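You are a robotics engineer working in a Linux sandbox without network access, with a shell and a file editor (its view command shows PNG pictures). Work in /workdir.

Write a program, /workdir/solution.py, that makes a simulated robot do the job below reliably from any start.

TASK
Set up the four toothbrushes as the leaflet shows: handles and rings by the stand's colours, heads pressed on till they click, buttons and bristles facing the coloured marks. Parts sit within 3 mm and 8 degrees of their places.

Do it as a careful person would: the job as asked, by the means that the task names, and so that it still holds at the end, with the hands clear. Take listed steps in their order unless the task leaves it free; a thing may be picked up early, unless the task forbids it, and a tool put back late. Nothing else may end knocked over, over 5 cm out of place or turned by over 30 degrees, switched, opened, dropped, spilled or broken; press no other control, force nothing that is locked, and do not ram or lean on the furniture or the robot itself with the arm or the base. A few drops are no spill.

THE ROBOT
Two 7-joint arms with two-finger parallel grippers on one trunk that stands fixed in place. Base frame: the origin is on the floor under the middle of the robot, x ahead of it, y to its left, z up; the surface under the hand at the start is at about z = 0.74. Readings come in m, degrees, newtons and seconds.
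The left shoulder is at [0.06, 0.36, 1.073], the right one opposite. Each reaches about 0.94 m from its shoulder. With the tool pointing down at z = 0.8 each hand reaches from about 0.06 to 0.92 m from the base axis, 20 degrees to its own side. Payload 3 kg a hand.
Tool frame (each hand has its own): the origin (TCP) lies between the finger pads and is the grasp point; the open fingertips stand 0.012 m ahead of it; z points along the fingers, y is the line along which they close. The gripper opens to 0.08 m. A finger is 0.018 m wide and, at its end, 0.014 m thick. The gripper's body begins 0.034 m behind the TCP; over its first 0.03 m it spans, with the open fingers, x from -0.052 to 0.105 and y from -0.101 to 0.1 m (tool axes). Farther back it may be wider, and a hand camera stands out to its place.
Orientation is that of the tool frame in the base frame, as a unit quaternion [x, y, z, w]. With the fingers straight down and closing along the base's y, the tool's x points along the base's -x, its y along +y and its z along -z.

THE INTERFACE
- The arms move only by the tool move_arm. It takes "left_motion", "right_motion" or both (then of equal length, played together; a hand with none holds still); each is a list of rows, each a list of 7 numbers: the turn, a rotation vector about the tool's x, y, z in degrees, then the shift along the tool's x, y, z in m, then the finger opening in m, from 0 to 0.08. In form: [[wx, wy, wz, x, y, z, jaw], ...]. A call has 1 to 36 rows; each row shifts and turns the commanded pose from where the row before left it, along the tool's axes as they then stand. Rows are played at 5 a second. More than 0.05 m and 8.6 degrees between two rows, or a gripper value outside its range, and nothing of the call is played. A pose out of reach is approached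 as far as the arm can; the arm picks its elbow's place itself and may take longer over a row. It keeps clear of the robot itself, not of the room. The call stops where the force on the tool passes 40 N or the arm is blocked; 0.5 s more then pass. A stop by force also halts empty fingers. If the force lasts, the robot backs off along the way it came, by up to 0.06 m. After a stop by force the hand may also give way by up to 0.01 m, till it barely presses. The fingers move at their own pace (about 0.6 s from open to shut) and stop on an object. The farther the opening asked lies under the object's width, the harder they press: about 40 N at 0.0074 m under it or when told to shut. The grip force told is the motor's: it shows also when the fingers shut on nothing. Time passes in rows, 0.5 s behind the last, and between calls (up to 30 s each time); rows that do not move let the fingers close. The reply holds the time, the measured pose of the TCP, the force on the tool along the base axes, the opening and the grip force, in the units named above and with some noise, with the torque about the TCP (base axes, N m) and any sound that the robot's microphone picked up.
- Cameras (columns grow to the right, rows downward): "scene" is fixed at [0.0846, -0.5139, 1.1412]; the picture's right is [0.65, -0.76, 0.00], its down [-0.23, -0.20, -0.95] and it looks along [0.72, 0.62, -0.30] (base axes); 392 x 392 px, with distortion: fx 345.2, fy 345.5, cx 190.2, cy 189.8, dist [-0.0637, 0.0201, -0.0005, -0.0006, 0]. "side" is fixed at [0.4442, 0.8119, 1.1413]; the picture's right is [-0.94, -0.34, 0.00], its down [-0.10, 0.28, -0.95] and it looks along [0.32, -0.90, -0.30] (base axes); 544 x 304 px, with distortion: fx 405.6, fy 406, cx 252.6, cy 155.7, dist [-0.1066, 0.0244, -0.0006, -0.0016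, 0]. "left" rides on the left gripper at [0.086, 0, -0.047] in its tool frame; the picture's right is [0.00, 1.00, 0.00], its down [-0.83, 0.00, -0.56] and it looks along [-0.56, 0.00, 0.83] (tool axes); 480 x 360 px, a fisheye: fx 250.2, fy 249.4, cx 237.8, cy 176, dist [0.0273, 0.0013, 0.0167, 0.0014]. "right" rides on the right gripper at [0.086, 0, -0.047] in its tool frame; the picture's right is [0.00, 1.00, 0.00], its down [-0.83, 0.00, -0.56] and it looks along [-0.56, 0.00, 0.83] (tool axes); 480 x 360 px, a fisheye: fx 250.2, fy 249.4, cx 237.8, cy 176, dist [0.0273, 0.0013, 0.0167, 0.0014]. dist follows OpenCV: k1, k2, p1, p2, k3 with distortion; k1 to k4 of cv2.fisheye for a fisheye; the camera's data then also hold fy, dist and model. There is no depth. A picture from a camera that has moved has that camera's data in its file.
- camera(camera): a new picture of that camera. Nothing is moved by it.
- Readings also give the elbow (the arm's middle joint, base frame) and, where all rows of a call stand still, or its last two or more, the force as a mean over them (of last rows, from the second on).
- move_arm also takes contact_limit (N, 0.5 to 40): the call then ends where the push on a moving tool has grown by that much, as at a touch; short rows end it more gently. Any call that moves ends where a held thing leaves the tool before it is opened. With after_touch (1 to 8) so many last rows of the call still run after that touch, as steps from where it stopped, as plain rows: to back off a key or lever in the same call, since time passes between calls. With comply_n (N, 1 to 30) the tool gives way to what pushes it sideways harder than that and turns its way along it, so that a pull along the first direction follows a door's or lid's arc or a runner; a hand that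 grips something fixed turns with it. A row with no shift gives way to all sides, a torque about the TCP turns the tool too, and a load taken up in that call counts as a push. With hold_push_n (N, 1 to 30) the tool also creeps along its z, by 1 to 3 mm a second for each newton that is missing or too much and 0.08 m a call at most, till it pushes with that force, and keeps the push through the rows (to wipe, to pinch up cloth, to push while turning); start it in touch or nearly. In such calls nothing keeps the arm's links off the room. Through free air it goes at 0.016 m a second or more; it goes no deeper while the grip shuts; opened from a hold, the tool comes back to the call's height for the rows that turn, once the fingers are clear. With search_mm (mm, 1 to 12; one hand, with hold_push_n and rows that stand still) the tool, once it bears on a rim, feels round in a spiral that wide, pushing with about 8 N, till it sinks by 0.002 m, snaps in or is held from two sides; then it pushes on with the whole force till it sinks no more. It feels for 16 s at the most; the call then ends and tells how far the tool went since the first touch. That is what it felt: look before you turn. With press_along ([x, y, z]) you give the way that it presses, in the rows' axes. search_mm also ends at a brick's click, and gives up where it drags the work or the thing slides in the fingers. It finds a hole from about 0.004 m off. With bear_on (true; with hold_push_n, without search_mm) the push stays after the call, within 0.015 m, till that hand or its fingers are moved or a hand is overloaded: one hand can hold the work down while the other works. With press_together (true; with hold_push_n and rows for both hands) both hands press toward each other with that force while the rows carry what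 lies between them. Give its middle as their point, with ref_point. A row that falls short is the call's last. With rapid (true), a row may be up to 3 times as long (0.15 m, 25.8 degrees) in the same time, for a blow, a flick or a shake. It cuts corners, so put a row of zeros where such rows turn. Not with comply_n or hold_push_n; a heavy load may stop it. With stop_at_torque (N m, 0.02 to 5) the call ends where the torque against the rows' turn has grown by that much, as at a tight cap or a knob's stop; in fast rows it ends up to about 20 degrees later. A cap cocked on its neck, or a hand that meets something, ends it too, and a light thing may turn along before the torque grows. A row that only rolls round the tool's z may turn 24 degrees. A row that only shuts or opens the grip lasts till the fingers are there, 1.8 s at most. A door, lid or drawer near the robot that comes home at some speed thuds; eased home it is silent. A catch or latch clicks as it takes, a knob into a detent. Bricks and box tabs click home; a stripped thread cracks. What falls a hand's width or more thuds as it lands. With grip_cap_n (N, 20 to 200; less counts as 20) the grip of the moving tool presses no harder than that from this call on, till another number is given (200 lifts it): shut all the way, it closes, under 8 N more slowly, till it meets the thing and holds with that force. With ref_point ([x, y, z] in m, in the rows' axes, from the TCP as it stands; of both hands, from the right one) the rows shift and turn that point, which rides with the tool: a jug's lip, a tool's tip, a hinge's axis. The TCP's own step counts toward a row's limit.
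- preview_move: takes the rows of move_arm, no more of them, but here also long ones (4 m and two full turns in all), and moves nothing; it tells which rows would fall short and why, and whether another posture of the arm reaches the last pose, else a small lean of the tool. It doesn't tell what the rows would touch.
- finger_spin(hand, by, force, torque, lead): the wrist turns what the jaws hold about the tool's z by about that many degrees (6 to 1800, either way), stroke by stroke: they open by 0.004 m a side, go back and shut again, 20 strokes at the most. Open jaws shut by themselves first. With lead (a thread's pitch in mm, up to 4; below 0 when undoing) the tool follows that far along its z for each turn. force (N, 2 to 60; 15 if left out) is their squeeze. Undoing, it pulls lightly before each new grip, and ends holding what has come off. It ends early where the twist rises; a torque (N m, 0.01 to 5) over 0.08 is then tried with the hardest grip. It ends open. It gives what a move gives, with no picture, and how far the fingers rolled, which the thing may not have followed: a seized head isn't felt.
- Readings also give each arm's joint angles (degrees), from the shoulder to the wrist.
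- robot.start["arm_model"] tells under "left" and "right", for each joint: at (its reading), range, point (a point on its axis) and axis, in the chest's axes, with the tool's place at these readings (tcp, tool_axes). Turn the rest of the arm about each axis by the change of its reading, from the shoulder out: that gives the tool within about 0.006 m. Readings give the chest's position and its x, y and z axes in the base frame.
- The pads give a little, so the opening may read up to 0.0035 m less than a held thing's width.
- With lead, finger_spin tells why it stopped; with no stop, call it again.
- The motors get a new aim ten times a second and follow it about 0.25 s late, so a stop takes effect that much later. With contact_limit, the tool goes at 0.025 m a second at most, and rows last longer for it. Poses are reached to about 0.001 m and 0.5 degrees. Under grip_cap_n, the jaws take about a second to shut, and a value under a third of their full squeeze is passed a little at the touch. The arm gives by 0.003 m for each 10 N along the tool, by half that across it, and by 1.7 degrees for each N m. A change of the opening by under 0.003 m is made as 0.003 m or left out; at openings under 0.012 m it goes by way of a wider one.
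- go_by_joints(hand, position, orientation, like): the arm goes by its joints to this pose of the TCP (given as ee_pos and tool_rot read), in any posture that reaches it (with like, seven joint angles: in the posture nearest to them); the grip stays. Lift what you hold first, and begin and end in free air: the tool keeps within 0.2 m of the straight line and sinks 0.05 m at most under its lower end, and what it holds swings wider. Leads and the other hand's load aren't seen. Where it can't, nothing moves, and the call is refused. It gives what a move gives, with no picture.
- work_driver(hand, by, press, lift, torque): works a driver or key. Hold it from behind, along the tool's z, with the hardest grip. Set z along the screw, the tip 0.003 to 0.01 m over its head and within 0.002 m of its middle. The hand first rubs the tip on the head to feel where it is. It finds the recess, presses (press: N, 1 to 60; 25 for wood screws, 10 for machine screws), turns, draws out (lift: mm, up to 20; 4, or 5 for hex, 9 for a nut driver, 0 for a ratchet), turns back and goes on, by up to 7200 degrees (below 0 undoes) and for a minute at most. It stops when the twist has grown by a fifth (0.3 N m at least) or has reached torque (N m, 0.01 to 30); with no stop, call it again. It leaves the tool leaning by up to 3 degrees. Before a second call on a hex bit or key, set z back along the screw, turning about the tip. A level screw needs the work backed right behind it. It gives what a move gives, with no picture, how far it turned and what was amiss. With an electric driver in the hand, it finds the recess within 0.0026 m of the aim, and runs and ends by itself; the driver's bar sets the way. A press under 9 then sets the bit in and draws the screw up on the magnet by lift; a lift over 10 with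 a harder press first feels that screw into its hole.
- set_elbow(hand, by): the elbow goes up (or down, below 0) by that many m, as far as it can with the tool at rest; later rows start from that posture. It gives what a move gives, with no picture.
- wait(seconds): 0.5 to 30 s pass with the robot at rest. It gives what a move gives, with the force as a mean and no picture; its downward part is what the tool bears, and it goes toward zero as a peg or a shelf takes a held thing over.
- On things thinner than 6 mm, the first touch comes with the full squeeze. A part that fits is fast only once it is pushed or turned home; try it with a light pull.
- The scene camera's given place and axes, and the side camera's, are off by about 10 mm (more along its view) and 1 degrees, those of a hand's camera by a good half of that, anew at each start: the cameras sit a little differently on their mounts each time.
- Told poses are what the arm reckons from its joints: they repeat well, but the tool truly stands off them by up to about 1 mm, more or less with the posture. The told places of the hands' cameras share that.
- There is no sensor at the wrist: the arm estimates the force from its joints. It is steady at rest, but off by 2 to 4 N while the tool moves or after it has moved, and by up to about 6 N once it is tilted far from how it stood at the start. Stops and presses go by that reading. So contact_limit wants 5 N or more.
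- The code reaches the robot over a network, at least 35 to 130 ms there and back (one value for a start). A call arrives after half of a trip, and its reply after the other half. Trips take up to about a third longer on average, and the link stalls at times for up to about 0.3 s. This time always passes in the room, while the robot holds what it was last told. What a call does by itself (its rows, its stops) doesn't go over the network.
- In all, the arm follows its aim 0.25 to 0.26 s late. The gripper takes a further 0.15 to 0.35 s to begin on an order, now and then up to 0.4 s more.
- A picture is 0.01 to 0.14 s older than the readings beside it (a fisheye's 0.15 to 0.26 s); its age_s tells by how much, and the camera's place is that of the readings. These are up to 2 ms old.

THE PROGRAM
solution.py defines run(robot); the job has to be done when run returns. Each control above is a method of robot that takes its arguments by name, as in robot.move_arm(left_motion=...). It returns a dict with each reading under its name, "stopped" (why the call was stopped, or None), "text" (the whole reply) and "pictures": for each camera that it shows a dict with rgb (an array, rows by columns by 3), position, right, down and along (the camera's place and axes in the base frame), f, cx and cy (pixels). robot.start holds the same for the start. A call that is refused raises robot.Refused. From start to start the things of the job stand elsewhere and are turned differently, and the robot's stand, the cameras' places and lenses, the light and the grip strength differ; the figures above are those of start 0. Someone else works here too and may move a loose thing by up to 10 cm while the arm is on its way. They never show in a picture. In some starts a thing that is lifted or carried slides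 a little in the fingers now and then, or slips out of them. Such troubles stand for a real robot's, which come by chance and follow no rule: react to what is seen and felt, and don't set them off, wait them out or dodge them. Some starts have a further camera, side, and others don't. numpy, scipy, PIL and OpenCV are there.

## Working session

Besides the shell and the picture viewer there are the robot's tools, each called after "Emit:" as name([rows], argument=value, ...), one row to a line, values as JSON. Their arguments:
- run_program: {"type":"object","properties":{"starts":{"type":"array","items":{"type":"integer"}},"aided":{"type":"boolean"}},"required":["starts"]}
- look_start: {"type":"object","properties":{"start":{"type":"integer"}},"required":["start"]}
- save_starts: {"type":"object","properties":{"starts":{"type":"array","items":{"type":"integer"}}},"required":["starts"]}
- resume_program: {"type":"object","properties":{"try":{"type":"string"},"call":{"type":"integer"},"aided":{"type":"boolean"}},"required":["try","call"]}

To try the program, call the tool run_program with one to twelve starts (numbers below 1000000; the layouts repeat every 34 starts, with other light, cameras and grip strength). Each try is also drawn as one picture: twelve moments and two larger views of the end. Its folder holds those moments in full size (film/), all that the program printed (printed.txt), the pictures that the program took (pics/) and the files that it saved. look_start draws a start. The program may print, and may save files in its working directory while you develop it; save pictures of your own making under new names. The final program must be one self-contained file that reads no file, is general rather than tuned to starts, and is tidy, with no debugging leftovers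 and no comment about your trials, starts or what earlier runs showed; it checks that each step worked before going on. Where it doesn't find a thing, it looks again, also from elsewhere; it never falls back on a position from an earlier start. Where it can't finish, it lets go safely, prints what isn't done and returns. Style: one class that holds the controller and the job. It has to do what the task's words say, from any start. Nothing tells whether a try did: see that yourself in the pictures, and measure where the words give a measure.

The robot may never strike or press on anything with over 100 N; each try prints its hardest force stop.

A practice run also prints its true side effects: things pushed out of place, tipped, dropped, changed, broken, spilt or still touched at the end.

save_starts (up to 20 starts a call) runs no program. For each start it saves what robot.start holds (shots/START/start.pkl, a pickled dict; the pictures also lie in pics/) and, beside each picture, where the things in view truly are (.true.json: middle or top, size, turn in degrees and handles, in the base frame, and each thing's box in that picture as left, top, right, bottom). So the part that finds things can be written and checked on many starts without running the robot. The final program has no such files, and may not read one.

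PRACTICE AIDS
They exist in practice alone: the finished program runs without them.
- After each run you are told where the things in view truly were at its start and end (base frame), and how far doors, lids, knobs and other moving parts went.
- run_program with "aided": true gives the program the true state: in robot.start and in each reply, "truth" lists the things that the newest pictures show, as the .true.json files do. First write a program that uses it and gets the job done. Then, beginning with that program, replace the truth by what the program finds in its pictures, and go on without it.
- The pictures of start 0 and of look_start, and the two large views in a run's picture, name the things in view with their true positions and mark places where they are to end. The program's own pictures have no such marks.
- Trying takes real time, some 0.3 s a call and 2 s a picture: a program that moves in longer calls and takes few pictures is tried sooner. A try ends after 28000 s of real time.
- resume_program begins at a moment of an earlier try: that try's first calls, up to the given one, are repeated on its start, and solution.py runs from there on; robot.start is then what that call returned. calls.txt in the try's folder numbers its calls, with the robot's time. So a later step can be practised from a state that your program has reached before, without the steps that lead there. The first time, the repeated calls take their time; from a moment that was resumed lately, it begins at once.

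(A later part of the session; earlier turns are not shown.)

```bash
cd /workdir; ls; ls src; wc -l src/*.py; cat mk.sh; cat src/a_head.py
```

```text
base.py
big.py
dv.py
geo.py
kin.py
lay.py
m0.pkl
mk.sh
mont.py
old
pics
pr.sh
runs
shots
solution.py
src
start0
t4.py
t_cal.py
tr.sh
v
a_head.py
a_see.py
b_motion.py
c_plan.py
d_look.py
e_job.py
ed.py
t_a.py
t_b.py
t_c.py
t_col.py
t_g.py
t_h.py
t_k.py
t_l.py
t_l2.py
t_o.py
t_o2.py
t_p.py
t_plan.py
t_s.py
t_y.py
tj.py
tl.py
tl2.py
z_aided.py
z_dev.py
z_survey.py
   161 src/a_head.py
   395 src/a_see.py
   237 src/b_motion.py
   244 src/c_plan.py
   275 src/d_look.py
   201 src/e_job.py
     6 src/ed.py
     8 src/t_a.py
     6 src/t_b.py
     9 src/t_c.py
    29 src/t_col.py
    10 src/t_g.py
    45 src/t_h.py
    12 src/t_k.py
    17 src/t_l.py
    20 src/t_l2.py
    17 src/t_o.py
    19 src/t_o2.py
    62 src/t_p.py
    26 src/t_plan.py
     4 src/t_s.py
    19 src/t_y.py
    28 src/tj.py
    42 src/tl.py
    10 src/tl2.py
    79 src/z_aided.py
    53 src/z_dev.py
    21 src/z_survey.py
  2055 total
#!/bin/bash
cd /workdir/src; cat a_head.py a_see.py <(echo; echo) b_motion.py c_plan.py <(echo) d_look.py e_job.py $@ > ../solution.py
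"""Sets up four toothbrushes in their stand: first the handles, then the rings, then the heads."""
from functools import lru_cache, partial
from itertools import permutations, product
from types import SimpleNamespace as Record

import cv2
import numpy as np
from scipy.optimize import least_squares
from scipy.spatial.transform import Rotation

HANDS = ("left", "right")
COLOURS = ("blue", "green", "pink", "orange")
UP = np.array([0.0, 0.0, 1.0])
TABLE = 0.74

# The stand has its origin in the middle of its top; its x points from the wells to the marks.
STAND_SIZE = np.array([0.076, 0.244, 0.030])
STAND_PLACES = (np.arange(4) - 1.5) * 0.058
WELL_X, WELL_DEPTH = -0.008, 0.022
MARK_X, MARK_SIZE = 0.022, (0.0148, 0.0298)
BOARD_SIZE = np.array([0.11, 0.2, 0.014])
PEGS = np.array(list(product((-.028, .028), (-.075, -.025, .025, .075), [.010])))
LEAFLET_SIZE, LEAFLET_LEAN = np.array([0.297, 0.42, 0.002]), 28

# A part has its origin in the middle of its foot, z along it and x toward its button or bristles.
#   profile, rims, painted, white: (height, radius) pairs of its outline, its round edges and its skin
#   paint_heights: where its colour is     sight: the distance up to which it can be measured
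#   grasps: (tool's tilt, TCP's height, extra cost) while it stands     holds: heights to take it by otherwise
#   width: between the pads                opening: of the fingers when they come and go
#   seat: height of its foot on a handle   depth: how far it is lifted to come off its place
#   mouth, inside: the heights over the end of its way at which it enters and at which it is surely in
KINDS = {
    "handle": Record(
        profile=[(0, .0137), (.06, .0142), (.1284, .0127), (.139, .0112), (.1485, .0085), (.1486, .0051),
                 (.155, .0051), (.1563, .004), (.1564, .002), (.175, .002)],
        rims=[(0, .0137), (.1284, .0127), (.1485, .0085), (.1486, .0051), (.1563, .004), (.175, .002)], bore=0,
        painted=[(.006, .0137), (.035, .014), (.06, .0142), (.085, .0137), (.122, .013)],
        white=[(.134, .012), (.144, .01)], paint_heights=[.025, .064, .103], sight=.55,
        grasps=[(20, .145, 2), (30, .141, 1), (40, .140, .7), (40, .133, 0), (50, .132, .2)],
        holds=[.015, .035, .055, .075, .122, .134],
        length=.175, width=.025, opening=.044, seat=0, depth=.022, mouth=.022, inside=.008),
    "ring": Record(
        profile=[(0, .0083), (.008, .0084)],
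        rims=[(0, .0082), (0, .0056), (.008, .0084), (.008, .0056)], bore=.0056,
        painted=[(0, .007), (.004, .0084), (.008, .007)], white=[], paint_heights=[.006], sight=.3,
        grasps=[(20, .010, .3), (30, .011, 0), (40, .011, 0), (25, .0156, 2), (38, .016, 2)],
        holds=[.004],
        length=.008, width=.017, opening=.032, seat=.148, depth=.027, mouth=.006, inside=.002),
    "head": Record(
        profile=[(0, .007), (.012, .007), (.025, .0062), (.04, .0042), (.05, .0033), (.062, .0033)],
        rims=[(0, .007)], bore=0,
        painted=[], white=[(.003, .007), (.015, .007), (.03, .005), (.045, .003), (.058, .003)],
        paint_heights=[.066], sight=.3,
        grasps=[(20, .051, .2), (30, .051, 0), (40, .051, .1)],
        holds=[.008, .02, .035, .049],
        length=.0726, width=.008, opening=.034, seat=.156, depth=.019, mouth=.019, inside=.0158),
}
BUTTON_HEIGHT, BUTTON_X, BUTTON_RADIUS = 0.1015, 0.0139, 0.0055
DISC_HEIGHT = 0.066
DISC = Record(profile=[(-.0033, .005), (-.0013, .0066), (.003, .0066), (.0031, .0058), (.0103, .0058)],
              rims=[(-.0033, .005), (.003, .0066), (.0103, .0058)], bore=0,
              painted=[(.0068, .0058), (.0103, .0045)], white=[])

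# The gripper as boxes in the tool's axes (x, |y| and z ranges); a finger's y counts from its pad.
FINGER_BOXES = np.array([[(-.009, .009), (0, .014), (-.012, .012)],
                         [(-.011, .011), (0, .026), (-.034, -.012)]])
BODY_BOXES = np.array([[(-.022, .022), (-.104, .104), (-.045, -.034)],
                       [(-.032, .032), (-.104, .104), (-.100, -.040)],
                       [(-.052, -.03), (-.017, .017), (-.080, -.043)],
                       [(.066, .108), (-.022, .022), (-.075, -.034)],
                       [(.030, .088), (-.012, .012), (-.095, -.060)],
                       [(-.045, .045), (-.090, .090), (-.135, -.100)]])
FINGER_CORNERS, BODY_CORNERS = (np.array([corner for box in boxes for corner in product(*box)])
                                for boxes in (FINGER_BOXES, BODY_BOXES))
CAMERA_PLACE = np.array([0.086, 0.0, -0.047])
CAMERA_AXES = np.array([[0, 1, 0], [-0.82708, 0, -0.56208], [-0.56208, 0, 0.82708]])

# The spots of the table at which things are searched for.
CELL = 0.003
GRID = np.stack(np.meshgrid(np.arange(.44, 1.14, CELL), np.arange(-.7, .8, CELL), [0], indexing="ij"), -1)[:, :, 0]

# Stances of the left hand for pictures; those of the right hand mirror them. An azimuth near 180 makes the
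# camera look ahead. Overviews are (x, y, z, azimuth, tilt), the others (distance, azimuth, tilt).
OVERVIEWS = [[(.55, .42, 1.1, 180, 0), (.55, .1, 1.1, 180, 0), (.72, .33, 1.08, 0, 35)],
             [(.62, .58, 1.1, 140, 0), (.68, .25, 1.08, 180, -10), (.64, -.02, 1.1, 210, 0),
              (.84, .4, 1.1, 10, 10), (.82, .1, 1.1, 0, 10)]]
STAND_VIEWS = [[(.45, -20, 42), (.32, -35, 40), (.32, 10, 42), (.31, -15, 22)],
               [(.4, 5, 30), (.33, -30, 25), (.33, 25, 35)]]
CLOSE_VIEWS = [(.22, -5, 44), (.22, 5, 14), (.22, -45, 36), (.22, 45, 36), (.22, 170, 0),
               (.27, -20, 35), (.27, 10, 10), (.27, 130, 0), (.27, 230, 0)]
ROUND_VIEWS = [(.26, 130, 0), (.26, 230, 0), (.26, 0, 0)]
FRONT_VIEWS = [(.24, 150, -12), (.24, 205, -12), (.26, 180, 0), (.26, 140, 0)]

TRIAL_OFFSETS = 0.001 * np.array([[0, 0, 0], [0, 0, 0], [1, 0, 0], [-1, 0, 0], [0, 1, 0], [0, -1, 0]])
AZIMUTH_STEP = 5
AZIMUTHS = np.arange(-90, 91, AZIMUTH_STEP)
TURNS = 360 // AZIMUTH_STEP
REGRASP_COST = 2.0
MOST_SETBACKS, MOST_TROUBLES, MOST_MOVES = 6, 14, 60


class Trouble(Exception):
    """A step did not go as planned."""


class NoWay(Trouble):
    """An arm cannot get to a pose."""


def unit(v):
    return v / (np.linalg.norm(v, axis=-1, keepdims=True) + 1e-12)


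def wrap(degrees):
    return (degrees + 180) % 360 - 180


def heading(v):
    return np.degrees(np.arctan2(v[..., 1], v[..., 0]))


def yawed(degrees):
    return Rotation.from_euler("z", degrees, degrees=True).as_matrix()


def tool_axes(azimuth, tilt):
    """Fingers down and leaning toward the azimuth, with the camera on top."""
    angles = np.stack(np.broadcast_arrays(azimuth, 180 - np.asarray(tilt)), -1)
    return Rotation.from_euler("ZY", angles, degrees=True).as_matrix() * [-1, -1, 1]


def tip_drop(R):
    """How far the fingertips reach below the TCP."""
    return 0.012 * np.abs(R[..., 2, 2]) + 0.009 * np.abs(R[..., 2, 0])


def is_upright(part):
    return part.axes[2, 2] > 0.9


def paint_of(part):
    return "bristles" if part.kind == "head" else part.colour


def part_balls(kind, foot, axes):
    """Balls (x, y, z, radius) that together fill a part."""
    heights, radii = np.transpose(KINDS[kind].profile)
    h = np.linspace(radii[0] / 2, heights[-1] - min(radii[-1], .004), 1 + int(heights[-1] / .009))
    balls = np.c_[foot + h[:, None] * axes[:, 2], np.interp(h, heights, radii)]
    if kind == "head":
        balls = np.r_[balls, [[*(foot + axes @ [x, 0, DISC_HEIGHT]), .0068] for x in (.001, .006)]]
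    return balls


def slab_balls(slab, radius):
    """Balls that cover the top of a box, given by the middle of its top, its axes and its size."""
    x, y = np.meshgrid(*[np.linspace(-1, 1, 1 + int(0.8 * s / radius)) * (s / 2 - 0.6 * radius) for s in slab.size[:2]])
    local = np.c_[x.ravel(), y.ravel(), np.full(x.size, -radius)]
    return np.c_[slab.top + local @ slab.axes.T, np.full(x.size, radius)]
```

```bash
cd /workdir; cat src/a_see.py
```

```text
# ---------------------------------------------------------------------- pictures and models

# Each paint as (hue, half its range, least saturation, most saturation).
PAINTS = {"blue": (228, 15, .45, 2), "green": (120, 42, .4, 2), "pink": (340, 18, .36, 2),
          "orange": (17, 11, .42, 2), "bristles": (202, 11, .3, 2), "wood": (34, 9, .33, .72)}


def make_view(picture, tcp, opening, mount):
    """A hand camera's picture with its pose, its paints and the directions of its edges."""
    image = cv2.GaussianBlur(picture["rgb"].astype(np.float32), (0, 0), 0.6)
    tint = np.log(image[::3, ::3].reshape(-1, 3) + 3)
    tint -= tint.mean(1, keepdims=True)
    image /= np.exp(np.median(tint[np.abs(tint).max(1) < 0.2], 0))
    hue, saturation, value = cv2.split(cv2.cvtColor(image, cv2.COLOR_RGB2HSV))
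    saturation *= value / (value + 3)
    paints = {name: np.clip((half - np.abs(wrap(hue - middle))) / 4 + 0.5, 0, 1)
              * np.clip(np.minimum(saturation - least, most - saturation) / 0.1 + 0.5, 0, 1)
              for name, (middle, half, least, most) in PAINTS.items()}
    grey = image.min(2) + 3
    paints["light"] = np.minimum(grey / np.percentile(grey, 97), 1)
    paints["white"] = np.clip((grey / cv2.GaussianBlur(grey, (0, 0), 10) - 1.05) / 0.4, 0, 1) * (saturation < 0.3)
    dx, dy = (cv2.Sobel(image, cv2.CV_32F, *order, scale=1 / 8) for order in ((1, 0), (0, 1)))
    xx, yy, xy = (dx * dx).sum(2), (dy * dy).sum(2), (dx * dy).sum(2)
    faint = 3 + 0.06 * value
    grain = np.dstack([xx - yy, 2 * xy]) / (xx + yy + faint ** 2)[..., None]
    axes = np.array([picture["right"], picture["down"], picture["along"]])
    return Record(image=image, paints=paints, grain=grain, faint=faint, pale=1 - saturation, opening=opening,
                  p=np.array(tcp), R=Rotation.from_matrix(axes.T @ CAMERA_AXES).as_matrix(), mount=mount,
                  focal=np.array([picture["f"], picture["fy"]]), centre=np.array([picture["cx"], picture["cy"]]),
                  bend=np.r_[picture["dist"][::-1], 1])


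def eye(view):
    return view.p + view.R @ (CAMERA_PLACE + view.mount[:3])


def project(view, points):
    axes = Rotation.from_rotvec(view.mount[3:]).as_matrix() @ CAMERA_AXES @ view.R.T
    local = (points - eye(view)) @ axes.T
    off = np.hypot(local[..., 0], local[..., 1]) + 1e-12
    angle = np.minimum(np.arctan2(off, local[..., 2]), 1.3)
    return view.centre + view.focal * local[..., :2] * (angle * np.polyval(view.bend, angle ** 2) / off)[..., None]


def sample(image, pixels, smooth=cv2.INTER_LINEAR):
    flat = pixels.reshape(-1, pixels.shape[-2], 2).astype(np.float32)
    return cv2.remap(image, flat, None, smooth).reshape(pixels.shape[:-1] + image.shape[2:])


def open_sight(view, balls, subject):
    """The part of a picture in which neither the gripper nor any of the balls hides the subject's balls."""
    def draw(chosen, margin, value):
        radii = view.focal[0] * 1.1 * chosen[:, 3] / np.linalg.norm(chosen[:, :3] - eye(view), axis=1)
        for pixel, radius in zip(project(view, chosen[:, :3]).round().astype(int).tolist(), radii):
            cv2.circle(mask, pixel, int(radius + margin), value, -1)

    mask = np.ones(view.faint.shape, np.uint8)
    half = view.opening / 2
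    for side in (-1, 1):
        for x, outline in ((.0095, [(half, .013), (half + .015, .013), (half + .016, -.008), (half, -.008)]),
                           (.011, [(half + .006, -.006), (half + .016, 0), (half + .036, -.03), (half + .016, -.03)]),
                           (.03, [(.02, -.033), (.05, -.033), (.05, -.04), (.02, -.04)]),
                           (.03, [(.05, -.033), (.1, -.033), (.1, -.04), (.05, -.04)])):
            corners = np.array([(front, side * y, z) for front in (-x, x) for y, z in outline])
            pixels = project(view, view.p + corners @ view.R.T).round().astype(np.int32)
            cv2.fillConvexPoly(mask, cv2.convexHull(pixels), 0)
    local = (subject[:, :3] - view.p) @ view.R
    draw(subject[(local[:, 0] > 0.002) & (local[:, 2] < -0.004)], 6, 1)
    depth = np.linalg.norm(subject[:, :3] - eye(view), axis=1).max() if len(subject) else np.inf
    draw(balls[np.linalg.norm(balls[:, :3] - eye(view), axis=1) < depth], 1.5, 0)
    mask = np.pad(mask[4:-4, 4:-4], 4)
    return cv2.erode(mask, np.ones((3, 3), np.uint8)).astype(np.float32)


def circle(radius, height, count=32):
    """Points round the z axis, each with the step to the next."""
    angle = np.arange(count) * 2 * np.pi / count
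    x, y = radius * np.cos(angle), radius * np.sin(angle)
    return np.c_[x, y, np.full(count, height), np.c_[-y, x, np.zeros(count)] * 2 * np.pi / count]


def segment(a, b, count):
    step = (np.array(b) - a) / count
    return np.c_[a + (np.arange(count)[:, None] + 0.5) * step, np.tile(step, (count, 1))]


def flanks(profile, viewpoint):
    """The two lines along which a body of revolution is seen edge on."""
    heights, radii = np.transpose(profile)
    step = max(heights[-1] - heights[0], 0.03) / 70
    h = np.arange(heights[0] + step / 2, heights[-1], step)
    r = np.interp(h, heights, radii)
    slope = (np.interp(h + step / 2, heights, radii) - np.interp(h - step / 2, heights, radii)) / step
    cosine = (r + slope * (viewpoint[2] - h)) / (np.hypot(*viewpoint[:2]) + 1e-9)
    h, r, slope, cosine = (v[np.abs(cosine) < 1] for v in (h, r, slope, cosine))
    lines = []
    for side in (-1, 1):
        angle = np.arctan2(viewpoint[1], viewpoint[0]) + side * np.arccos(cosine)
        x, y = np.cos(angle), np.sin(angle)
        lines.append(np.c_[r * x, r * y, h, step * np.c_[slope * x, slope * y, np.ones_like(h)]])
    return np.concatenate(lines)


def solids(kind, lift=0.0):
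    """The bodies of revolution that make up a part, each with its origin and its axes."""
    bodies = [(KINDS[kind], lift * UP, np.eye(3))]
    return bodies + [(DISC, (lift + DISC_HEIGHT) * UP, np.roll(np.eye(3), -1, 1))] * (kind == "head")


def showing(lines, kind, company, viewpoint):
    """Those points of a part that are hidden neither by itself nor by the rest of its toothbrush."""
    rays = lines[:, None, :3] + unit(viewpoint - lines[:, :3])[:, None] * np.geomspace(.0008, .18, 50)[:, None]
    hidden = np.zeros(len(lines), bool)
    for other in (kind, *company):
        for body, origin, axes in solids(other, KINDS[other].seat - KINDS[kind].seat):
            local = (rays - origin) @ axes
            radius = np.interp(local[..., 2], *np.transpose(body.profile), left=0, right=0)
            off = np.hypot(local[..., 0], local[..., 1])
            hidden |= ((off < radius - 0.0002) & (off > 1.03 * body.bore)).any(1)
    return lines[~hidden]


def part_edges(kind, company, viewpoint):
    """The edges of a part that show from a viewpoint, all in the part's own axes."""
    edges = []
    for body, origin, axes in solids(kind):
        lines = [flanks(body.profile, (viewpoint - origin) @ axes)] + [circle(r, h) for h, r in body.rims]
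        edges.append((np.concatenate(lines).reshape(-1, 2, 3) @ axes.T).reshape(-1, 6) + [*origin, 0, 0, 0])
    if kind == "handle" and viewpoint[0] > 0.3 * np.hypot(*viewpoint[:2]) + BUTTON_X:
        edges.append(circle(BUTTON_RADIUS, BUTTON_X, 20)[:, [2, 0, 1, 5, 3, 4]] + [0, 0, BUTTON_HEIGHT, 0, 0, 0])
    return showing(np.concatenate(edges), kind, company, viewpoint)


def part_skin(kind, company, viewpoint):
    """Points on the coloured skin of a part that show from a viewpoint."""
    points = [origin + circle(r, h, 16)[:, :3] @ axes.T for body, origin, axes in solids(kind) for h, r in body.painted]
    return showing(np.concatenate(points), kind, company, viewpoint)


def part_core(kind, skin):
    """Points a little under a part's painted or white skin."""
    return np.array([origin + axes @ point for body, origin, axes in solids(kind) for h, r in getattr(body, skin)
                     for point in circle(0.7 * r, h, 4)[:, :3]]).reshape(-1, 3)


def slab_edges(size, viewpoint, corner):
    """The sides of a box's top that stand out against the table."""
    edges = []
    for axis, side in ((0, -1), (0, 1), (1, -1), (1, 1)):
        a = np.zeros(3)
        a[axis], a[1 - axis] = side * size[axis] / 2, corner - size[1 - axis] / 2
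        if side * viewpoint[axis] > size[axis] / 2:
            a[2] = -size[2]
        edges.append(segment(a, a * np.where(np.arange(3) == 1 - axis, -1, 1), int(size[1 - axis] / 0.006)))
    return np.concatenate(edges)


def stand_edges(viewpoint):
    edges = slab_edges(STAND_SIZE, viewpoint, 0.016)
    edges = [edges[edges[:, 2] == 0]]
    x, y = np.array(MARK_SIZE) / 2
    for place in STAND_PLACES:
        middle = np.array([MARK_X, place, 0])
        for side in (-1, 1):
            edges.append(segment(middle + [side * x, 0.002 - y, 0], middle + [side * x, y - 0.002, 0], 9))
            edges.append(segment(middle + [0.002 - x, side * y, 0], middle + [x - 0.002, side * y, 0], 5))
    return np.concatenate(edges)


def leaflet_edges(_):
    """The leaflet's foot and sides, with the origin in the middle of its foot."""
    end = np.array([0, LEAFLET_SIZE[1] / 2, 0])
    slope = LEAFLET_SIZE[0] * np.array([np.sin(np.radians(LEAFLET_LEAN)), 0, np.cos(np.radians(LEAFLET_LEAN))])
    return np.concatenate([segment(-end, end, 40), segment(end, end + slope, 25), segment(-end, slope - end, 25)])


def pad_edges(opening, _):
    """The borders of the two black finger pads, in the tool's axes."""
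    lines = [((.0093, .0025, .0092), (.0093, .0083, .0092)), ((.0093, .0095, .007), (.0093, .0095, -.0035)),
             ((.006, .0089, -.0054), (-.008, .0089, -.0054)), ((-.0097, .0025, -.0054), (-.0097, .0083, -.0054))]
    return np.concatenate([segment(*(np.array(line) + [0, opening / 2, 0]) * [1, side, 1], 7)
                           for line in lines for side in (-1, 1)])


def in_tool_axes(view):
    return Record(**{**vars(view), "p": np.zeros(3), "R": np.eye(3)})


def fit_mount(mount, sightings, top, axes):
    """Finds how a camera sits on its mount, from the finger pads and from where the stand appears in each view."""
    marks = np.array([[x, y, 0] for x in (-.03, .03) for y in (-.1, 0, .1)])
    pixels = [project(view, seen.origin + marks @ seen.axes.T) for view, seen in sightings]
    own = [in_tool_axes(view) for view, _ in sightings]
    tips, tip_pixels = np.array([[0, -.05, 0], [0, .05, 0]]), None

    def misfit(x):
        mount[:] = x[:6]
        errors = [x[:6] / 0.008, x[8:9] / 0.001, x[10:] / np.tile([.0004] * 3 + [.001] * 3, len(pixels))]
        for (view, _), seen, play in zip(sightings, pixels, x[10:].reshape(-1, 6)):
            points = marks @ (yawed(np.degrees(x[9])) @ axes).T + top + x[6:9]
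            errors.append((project(view, points + play[:3] + np.cross(play[3:], points - view.p)) - seen).ravel() / 0.15)
        if tip_pixels is not None:
            errors.append((project(own[0], tips) - tip_pixels).ravel() / 0.25)
        return np.concatenate(errors)

    x = least_squares(misfit, np.r_[mount, np.zeros(4 + 6 * len(pixels))], x_scale=0.001).x
    pads = fit_model([(view, np.ones_like(view.faint)) for view in own], partial(pad_edges, own[0].opening),
                     np.zeros(3), np.eye(3), freedoms((.0015, .0015, .0015), (.5, 0, .5)), floor=-1)
    if pads and pads.support > 0.5:
        tip_pixels = project(own[0], pads.origin + tips @ pads.axes.T)
        x = least_squares(misfit, x, x_scale=0.001).x
    mount[:] = x[:6]
    return top + x[6:9], yawed(np.degrees(x[9])) @ axes, (misfit(x) ** 2).sum(), pads.support


def seen_edges(view, mask, model, origin, axes, floor):
    """A model's visible edge points with their pixels, normals in the picture and weights."""
    edges = model((eye(view) - origin) @ axes)
    points, steps = origin + edges[:, :3] @ axes.T, edges[:, 3:] @ axes.T
    pixels = project(view, points)
    along = project(view, points + steps / 2) - project(view, points - steps / 2)
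    weights = np.minimum(np.linalg.norm(along, axis=1) / 2.5, 1)
    keep = (sample(mask, pixels) > 0.99) & (points[:, 2] > floor)
    return points[keep], pixels[keep], unit(along[keep, ::-1] * [1, -1]), weights[keep]


def edge_offsets(view, pixels, normals, reach):
    """How far along each normal the nearest edge lies, and how distinct it is."""
    steps = np.arange(-reach - 1, reach + 1.1, 0.5)
    values = sample(view.image, pixels[:, None] + steps[:, None] * normals[:, None], cv2.INTER_CUBIC)
    rise = np.linalg.norm(values[:, 2:] - values[:, :-2], axis=2)
    before, middle, after, steps = rise[:, :-2], rise[:, 1:-1], rise[:, 2:], steps[2:-2]
    peaks = middle * ((middle >= before) & (middle > after))
    best = np.arange(len(pixels)), np.argmax(peaks * np.exp(-(steps / reach) ** 2), 1)
    shift = (before - after)[best] / np.minimum((before - 2 * middle + after)[best], -1e-6)
    clear = peaks[best] ** 2 / (peaks[best] ** 2 + sample(view.faint, pixels) ** 2)
    return steps[best[1]] + np.clip(shift / 4, -0.25, 0.25), clear


def fit_model(sights, model, origin, axes, freedom, pivot=None, floor=0.0):
    """Moves a model until its edges lie on those in the pictures; gives None if too little of it shows.

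    sights are pairs of a view and its mask. Each row of freedom is a likely motion (a shift, then a
    rotation vector about the pivot).
    """
    pivot = origin if pivot is None else pivot
    freedom, random = np.array(freedom, float), np.random.default_rng(0)
    amount, pose = np.zeros(len(freedom)), (origin, axes)
    for stage, reach in enumerate((None, None, 2.5, 2, 1.5, 1.5)):
        seen = []
        for view, mask in sights:
            points, pixels, normals, weights = seen_edges(view, mask, model, *pose, floor)
            if len(points):
                motions = freedom[:, None, :3] + np.cross(freedom[:, None, 3:], points - pivot)
                seen.append((view, pixels, normals, weights, (project(view, points + motions / 50) - pixels) * 50))
        total = sum(s[3].sum() for s in seen)
        if total < 10:
            return None
        if reach is None:
            trials = random.normal(size=(1200, len(freedom))) * random.uniform(0, 1.6 / 4 ** stage, (1200, 1))
            scores = -0.008 * ((amount + trials) ** 2).sum(1)
            for view, pixels, normals, weights, flow in seen:
                grain = sample(cv2.GaussianBlur(view.grain, (0, 0), 1 - stage / 2), pixels + np.tensordot(trials, flow, 1))
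                x, y = normals.T
                scores += (grain[..., 0] * (x * x - y * y) + grain[..., 1] * 2 * x * y) @ weights / total
            amount = amount + trials[scores.argmax()]
        else:
            slopes = np.concatenate([(flow * normals).sum(2).T for _, _, normals, _, flow in seen])
            offsets, clear = np.concatenate([edge_offsets(*s[:3], reach) for s in seen], 1)
            weights, change = np.concatenate([s[3] for s in seen]) * clear, np.zeros(len(freedom))
            for _ in range(4):
                trust = weights / (1 + ((offsets - slopes @ change) / 0.6) ** 2)
                change = np.linalg.solve(slopes.T * trust @ slopes + np.eye(len(freedom)),
                                         slopes.T @ (trust * offsets) - amount)
            amount = amount + change
        shift, turn = np.split(amount @ freedom, 2)
        turn = Rotation.from_rotvec(turn).as_matrix()
        pose = pivot + shift + turn @ (origin - pivot), turn @ axes
    return Record(origin=pose[0], axes=pose[1], support=weights @ (np.abs(offsets) < 1) / total, extent=total)


def freedoms(shift=(0, 0, 0), turn=(0, 0, 0), axes=np.eye(3)):
    """Likely shifts (m) along and turns (degrees) about three axes, as fit_model takes them."""
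    rows = np.r_[shift, np.radians(turn)][:, None] * np.kron(np.eye(2), axes.T)
    return rows[rows.any(1)]


def covers(slab, spots):
    """Whether spots lie over a box."""
    if slab is None:
        return np.zeros(spots.shape[:-1], bool)
    return (np.abs((spots - slab.top) @ slab.axes)[..., :2] < slab.size[:2] / 2).all(-1)


def share(sights, paint, points):
    """How much of a paint the views show at each point; near views count for more."""
    total, seen = np.zeros((2, *points.shape[:-1]), np.float32)
    for view, mask in sights:
        pixels, weight = project(view, points), (0.2 / ((points - eye(view)) ** 2).sum(-1)) ** 1.5
        total += weight * sample(view.paints[paint] * mask, pixels)
        seen += weight * sample(mask, pixels)
    return total / (seen + 0.3)


def layer(sights, paint, heights):
    """How much of a paint the views show over each spot of the table's grid, at these heights."""
    return np.mean([share(sights, paint, GRID + np.multiply.outer(height, UP)) for height in heights], 0)


def peaks(shares, size, count):
    """The grid cells in the middle of the strongest patches of about this size."""
    shares = cv2.GaussianBlur(shares, (0, 0), size / CELL) - 0.5 * cv2.GaussianBlur(shares, (0, 0), 2.5 * size / CELL)
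    cells = np.argwhere((shares == cv2.dilate(shares, np.ones((7, 7)))) & (shares > 0.03))
    return [tuple(cell) for cell in cells[np.argsort(-shares[tuple(cells.T)])[:count]]]


def fit_stand(sights, top, axes, doubt):
    """Fits the stand's outline and marks, starting from a pose that is off by about `doubt`."""
    return fit_model(sights, stand_edges, top, axes, freedoms((doubt, doubt, doubt / 2), (0, 0, 250 * doubt)))


def find_stand(sight):
    """Finds the stand in one view by its row of four marks."""
    height = TABLE + STAND_SIZE[2]
    marks = [(colour, GRID[cell] + height * UP) for colour in COLOURS
             for cell in peaks(layer([sight], colour, [height]), 0.008, 6)]
    stands = []
    for (_, first), (_, last) in permutations(marks, 2):
        if abs(np.linalg.norm(last - first) - np.ptp(STAND_PLACES)) > 0.02:
            continue
        colours = [next((colour for colour, spot in marks if np.linalg.norm(spot - place) < 0.008), None)
                   for place in np.linspace(first, last, 4)]
        if set(colours) == set(COLOURS):
            axes = yawed(heading(last - first) - 90)
            fit = fit_model([sight], stand_edges, (first + last) / 2 - MARK_X * axes[:, 0], axes,
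                            freedoms((.004, .004, .01), (1, 1, 1)))
            if fit and fit.support > 0.65:
                stands.append(Record(top=fit.origin * [1, 1, 0] + height * UP, axes=yawed(heading(fit.axes[:, 0])),
                                     size=STAND_SIZE, colours=colours, support=fit.support))
    return max(stands, key=lambda stand: stand.support, default=None)


def find_board(sights):
    """Finds the wooden board that holds the rings and the heads."""
    height = TABLE + BOARD_SIZE[2]
    wood = cv2.morphologyEx((layer(sights, "wood", [height]) > 0.4).astype(np.uint8), cv2.MORPH_CLOSE, np.ones((5, 5)))
    for outline in sorted(cv2.findContours(wood, cv2.RETR_EXTERNAL, cv2.CHAIN_APPROX_SIMPLE)[0],
                          key=cv2.contourArea, reverse=True)[:3]:
        middle, size, angle = cv2.minAreaRect(GRID[outline[:, 0, 1], outline[:, 0, 0], :2].astype(np.float32) * 1000)
        if np.abs(np.sort(size) / 1000 - BOARD_SIZE[:2]).max() < 0.025:
            top, axes = np.r_[np.array(middle) / 1000, height], yawed(angle + 90 * (size[0] > size[1]))
            fit = fit_model(sights, partial(slab_edges, BOARD_SIZE, corner=0.005), top, axes,
                            freedoms((.004, .004, 0), (0, 0, 2)))
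            if fit and fit.support > 0.4:
                top, axes = fit.origin, fit.axes
            return Record(top=top, axes=axes, size=BOARD_SIZE)
    return None


def find_leaflet(sights):
    """Finds the leaning leaflet by its light foot on the dark table."""
    light, guesses = layer(sights, "light", [TABLE]), []
    patch = np.moveaxis(np.mgrid[-85:86, -85:86], 0, -1) * CELL
    for turn in range(-40, 41, 2):
        behind, aside = np.moveaxis(patch @ yawed(turn)[:2, :2], -1, 0)
        beyond = np.abs(aside) - LEAFLET_SIZE[1] / 2
        inside = (np.abs(behind - 0.01) < 0.01) & (beyond < 0)
        around = (np.abs(behind) < 0.02) & (beyond < 0.03) & ~inside
        match = cv2.filter2D(light, -1, inside / inside.sum() - around / around.sum())
        guesses.append((match.max(), turn, GRID.reshape(-1, 3)[match.argmax()] + TABLE * UP))
    for _, turn, foot in sorted(guesses, reverse=True)[:4]:
        fit = fit_model(sights, leaflet_edges, foot, yawed(turn), freedoms((.004, .008, 0), (0, 0, 1.5)))
        if fit and fit.support > 0.5:
            axes = fit.axes @ Rotation.from_euler("y", LEAFLET_LEAN - 90, degrees=True).as_matrix()
            return Record(top=fit.origin + axes[:, 0] * LEAFLET_SIZE[0] / 2, axes=axes, size=LEAFLET_SIZE)
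    return None


def find_button(sights, foot):
    """The heading of an upright handle's button, a pale spot in its skin, and how clearly it shows."""
    headings = np.arange(0, 360, 3)
    outward = np.c_[np.cos(np.radians(headings)), np.sin(np.radians(headings)), np.zeros(len(headings))]
    middles = foot + BUTTON_HEIGHT * UP + BUTTON_X * outward
    spread = circle(BUTTON_RADIUS, 0, 8)
    spread = spread[:, :1] * np.cross(UP, outward)[:, None] + spread[:, 1:2] * UP
    total, seen = np.zeros((2, len(headings)))
    for view, mask in sights:
        ray = eye(view) - middles
        weight = np.clip((unit(ray) * outward).sum(1) - 0.15, 0, 1) * (0.3 / np.linalg.norm(ray, axis=1)) ** 2
        weight *= sample(mask, project(view, middles))
        spot = sample(view.pale, project(view, middles[:, None] + 0.7 * spread)).mean(1)
        skin = sample(view.pale, project(view, middles[:, None] + np.array([[-.013], [.013]]) * UP)).max(1)
        total, seen = total + weight * (spot - skin), seen + weight
    contrast = total / (seen + 0.15)
    return headings[contrast.argmax()], contrast.max()
```

```bash
cd /workdir; cat src/b_motion.py
```

```text
class ToothbrushJob:
    def __init__(self, robot):
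        self.robot = robot
        self.now = robot.start
        self.arms = {hand: self.arm_model(hand) for hand in HANDS}
        self.jaw = {hand: 0.08 for hand in HANDS}
        self.mount = {hand: np.zeros(6) for hand in HANDS}
        self.parked = set()
        self.calibrated = set()
        self.inspected = set()
        self.held = None
        self.stand = None
        self.board = None
        self.leaflet = None
        self.parts = [Record(kind=kind, colour=colour, foot=None, axes=np.eye(3), near=None, clicked=False, setbacks=0)
                      for kind in KINDS for colour in COLOURS]
        self.concern = None
        self.reaches = {}
        self.random = np.random.default_rng(0)

    # ------------------------------------------------------------------ kinematics

    def arm_model(self, hand):
        start = self.robot.start
        model = start["arm_model"][hand]
        chest, axes = np.array(start["chest position"]), np.array(start["chest axes"])
        joint_axes = unit(np.array(model["axis"]) @ axes)
        return Record(at=np.radians(model["at"]), limits=np.radians(model["range"]), axes=joint_axes,
                      points=np.array(model["point"]) @ axes + chest,
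                      skews=np.cross(np.eye(3), joint_axes[:, None]),
                      tcp=np.array(model["tcp"]) @ axes + chest,
                      tool=Rotation.from_matrix((np.array(model["tool_axes"]) @ axes).T).as_matrix(),
                      side=1 if hand == "left" else -1)

    def forward(self, hand, q):
        """The tool's pose and the joints' points and axes for each row of joint angles."""
        arm = self.arms[hand]
        turn, shift = np.tile(np.eye(3), (len(q), 1, 1)), np.zeros((len(q), 3))
        points, axes = np.zeros((2, len(q), 7, 3))
        for i, skew in enumerate(arm.skews):
            points[:, i], axes[:, i] = turn @ arm.points[i] + shift, turn @ arm.axes[i]
            angle = (q[:, i] - arm.at[i])[:, None, None]
            turn = turn @ (np.eye(3) + np.sin(angle) * skew + (1 - np.cos(angle)) * (skew @ skew))
            shift = points[:, i] - turn @ arm.points[i]
        return Record(p=turn @ arm.tcp + shift, R=turn @ arm.tool, points=points, axes=axes)

    def inverse(self, hand, p, R, near=None):
        """Joint angles for each pose, with the elbow up or near a given posture, and which ones reach."""
        arm = self.arms[hand]
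        p = np.atleast_2d(p)
        R = np.broadcast_to(R, (len(p), 3, 3))
        low, high = arm.limits[:, 0] + 0.1, arm.limits[:, 1] - 0.1
        low[3] = np.radians(29)
        if near is None:
            bearing = heading(p - arm.points[0])
            rest = np.tile([0.0, 30, 0, 90, 0, 30, 0], (len(p), 1))
            rest[:, 0] = -arm.side * bearing
            rest[:, 6] = (arm.side * (heading(R[:, :, 1]) - 90 - bearing) + 290) % 360 - 290
            rest = np.radians(rest)
        else:
            rest = np.tile(near, (len(p), 1))
        q = np.clip(rest, low, high)
        pull = np.array([.1, .1, .5, .1, 1, .1, .1])
        for stiffness in np.geomspace(3e-3, 2e-6, 24):
            at = self.forward(hand, q)
            twist = Rotation.from_matrix(R @ at.R.transpose(0, 2, 1)).as_rotvec()
            error = np.c_[p - at.p, 0.3 * twist]
            jacobian = np.concatenate([np.cross(at.axes, at.p[:, None] - at.points), 0.3 * at.axes], 2)
            slope = (jacobian @ error[..., None])[..., 0] + stiffness * pull * (rest - q)
            stuck = ((q <= low) & (slope < 0)) | ((q >= high) & (slope > 0))
            damping = (2 * stiffness * pull + 1e-4 + 1e3 * stuck)[:, None] * np.eye(7)
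            step = np.linalg.solve(jacobian @ jacobian.transpose(0, 2, 1) + damping, slope[..., None])[..., 0]
            q = np.clip(q + step / np.maximum(1, np.abs(step).max(1, keepdims=True) / 0.35), low, high)
        return q, np.linalg.norm(error, axis=1) < 4e-4

    def pose(self, hand):
        return np.array(self.now[hand + "_ee_pos"]), Rotation.from_quat(self.now[hand + "_tool_rot"]).as_matrix()

    def joints(self, hand):
        return np.radians(self.now[hand + "_joint angles"])

    # ------------------------------------------------------------------ clearance

    def pegs(self):
        """The tops of the board's pegs."""
        return self.board.top + PEGS @ self.board.axes.T if self.board else np.zeros((0, 3))

    def ground(self, spots):
        return TABLE + STAND_SIZE[2] * covers(self.stand, spots) + BOARD_SIZE[2] * covers(self.board, spots)

    def obstacles(self, leave_out=(), only_parts=False):
        """Balls that fill all that is known to stand on the table."""
        balls = [part_balls(part.kind, part.foot, part.axes) for part in self.parts
                 if part.foot is not None and not any(part is other for other in leave_out)]
        if not only_parts:
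            balls += [slab_balls(slab, radius) for slab, radius in
                      ((self.stand, .012), (self.board, .012), (self.leaflet, .022)) if slab]
            balls += [[[*peg - 0.002 * UP, 0.0055]] for peg in self.pegs()]
        return np.concatenate(balls + [np.zeros((0, 4))])

    @staticmethod
    def gaps(at, opening, balls, load=None):
        """For each posture, the smallest gap between the balls and the arm with its load."""
        if not len(balls):
            return np.ones(len(at.p))
        local = (balls[:, :3] - at.p[:, None]) @ at.R
        gap = np.ones(local.shape[:2])
        for ball in [] if load is None else load:
            gap = np.minimum(gap, np.linalg.norm(local - ball[:3], axis=2) - ball[3])
        for boxes, spread in ((BODY_BOXES, 0), (FINGER_BOXES, np.reshape(opening, (-1, 1)) / 2)):
            local[..., 1] = np.abs(local[..., 1]) - spread
            for box in boxes:
                gap = np.minimum(gap, np.linalg.norm(local - np.clip(local, box[:, 0], box[:, 1]), axis=2))
        wrist, across, along = at.points[:, 5], at.axes[:, 5], at.R[:, :, 2]
        for a, b, radius in ((at.p - .17 * along, at.p - .25 * along, .05), (at.points[:, 3], wrist, .065),
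                             (wrist - .07 * across, wrist + .07 * across, .06)):
            link, offset = (b - a)[:, None], balls[:, :3] - a[:, None]
            way = np.clip((offset * link).sum(2) / (link * link).sum(2), 0, 1)
            gap = np.minimum(gap, np.linalg.norm(offset - way[..., None] * link, axis=2) - radius)
        return (gap - balls[:, 3]).min(1)

    def headroom(self, at, opening, load=None):
        """For each posture, how high the arm and its load stay over the ground."""
        finger = FINGER_CORNERS + np.reshape(opening, (-1, 1, 1)) * [0, 0.5, 0]
        corners = at.p[:, None] + np.concatenate([local @ at.R.transpose(0, 2, 1)
                                                  for local in (finger, finger * [1, -1, 1], BODY_CORNERS)], 1)
        room = (corners[..., 2] - self.ground(corners)).min(1)
        if load is not None:
            room = np.minimum(room, at.p[:, 2] + (at.R[:, 2] @ load[:, :3].T - load[:, 3]).min(1) - TABLE)
        return np.minimum(room, at.points[:, 5, 2] - .06 - .07 * np.abs(at.axes[:, 5, 2]) - TABLE)

    def clearance(self, hand, q):
        """For each posture, the room around the arm and what it holds."""
        held = self.held if self.held and self.held.hand == hand else None
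        load = part_balls(held.part.kind, held.foot, held.axes) if held else None
        at, opening = self.forward(hand, q), self.now[hand + "_width"]
        balls = self.obstacles([held.part] if held else [])
        return np.minimum(self.gaps(at, opening, balls, load), self.headroom(at, opening, load))

    # ------------------------------------------------------------------ motion

    def play(self, hand, rows, **options):
        for i in range(0, len(rows), 36):
            self.now = self.robot.move_arm(**{hand + "_motion": rows[i:i + 36]}, **options)
            if self.now["stopped"]:
                break
        return self.now["stopped"]

    def slide(self, hand, p, R=None, step=0.025, **options):
        """Moves the tool along a straight line; returns why it stopped early, if it did."""
        start, axes = self.pose(hand)
        twist = np.zeros(3) if R is None else Rotation.from_matrix(axes.T @ R).as_rotvec()
        count = int(max(1, np.ceil(np.linalg.norm(p - start) / step), np.ceil(np.linalg.norm(twist) / 0.1)))
        rows = []
        for _ in range(count):
            rows.append([*np.degrees(twist / count).tolist(), *((p - start) @ axes / count).tolist(), self.jaw[hand]])
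            axes = axes @ Rotation.from_rotvec(twist / count).as_matrix()
        return self.play(hand, rows, **options)

    def glide(self, hand, p, R=None, step=0.025):
        """Slides through free air."""
        self.slide(hand, p, R, step)
        self.check_arrival()

    def check_arrival(self):
        if self.held:
            self.check_hold()
        if self.now["stopped"]:
            raise Trouble("the arm was stopped on its way")

    def set_jaw(self, hand, opening):
        self.jaw[hand] = opening
        self.play(hand, [[0, 0, 0, 0, 0, 0, opening]])

    def stations(self, hand, p, R, near):
        """Poses above and behind a pose that the tool reaches from it along a free straight line."""
        inward = unit((self.arms[hand].points[0] - p) * [1, 1, 0])
        offsets = np.array([rise * UP + back * inward for rise in (0, .03, .06, .1, .14, .19, .25, .32)
                            for back in (0, .04, .1)])
        q, reached = self.inverse(hand, p + offsets, R, near)
        needed = min(0.012, self.clearance(hand, q[:1])[0] - 0.001)
        return [Record(p=p + offset, R=R, q=end, cost=np.linalg.norm(offset))
                for offset, end, ok in zip(offsets, q, reached)
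                if ok and self.clearance(hand, np.linspace(q[0], end, 7)).min() >= needed]

    def travel(self, hand, p, R):
        """Takes the tool to a pose by a way that passes clear of everything on the table."""
        self.park("right" if hand == "left" else "left")
        self.swing(hand, p, R)
        self.parked.discard(hand)

    def free_way(self, hand, starts, ends):
        """The nearest pair of stations between which the joints can turn with nothing in the way."""
        for a, b in sorted(product(starts, ends), key=lambda way: way[0].cost + way[1].cost):
            if self.clearance(hand, np.linspace(a.q, b.q, 24)).min() > 0.022:
                return a, b
        return None

    def swing(self, hand, p, R):
        goal, reached = self.inverse(hand, p, R)
        if not reached[0] or self.clearance(hand, goal)[0] < 0.008:
            raise NoWay("a pose is out of reach")
        ends, side = self.stations(hand, p, R, goal[0]), self.arms[hand].side
        for _ in range(6):
            starts = self.stations(hand, *self.pose(hand), self.joints(hand))
            way = self.free_way(hand, starts, ends)
            direct = way is not None
            if not direct:
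                detours = [self.stations(hand, np.array([0.56, side * y, 1.14]), tool_axes(side * azimuth, 25), None)[:1]
                           for y, azimuth in product((0.1, 0.35), (-20, 20))]
                way = self.free_way(hand, starts, [via[0] for via in detours if self.free_way(hand, via, ends)])
            if way is None:
                break
            start, end = way
            if start.cost > 0:
                self.glide(hand, start.p)
                continue
            try:
                self.now = self.robot.go_by_joints(hand=hand, position=end.p.tolist(), like=np.degrees(end.q).tolist(),
                                                   orientation=Rotation.from_matrix(end.R).as_quat().tolist())
            except self.robot.Refused as refusal:
                self.note("refused", refusal)
                ends = [other for other in ends if other.cost > end.cost + 0.03]
                continue
            self.check_arrival()
            if direct:
                if end.cost > 0:
                    self.glide(hand, p, R)
                return
        raise NoWay("there is no free way")

    def park(self, hand):
        if hand not in self.parked:
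            side = self.arms[hand].side
            self.swing(hand, np.array([0.52, 0.5 * side, 1.12]), tool_axes(15 * side, 20))
            self.parked.add(hand)
```

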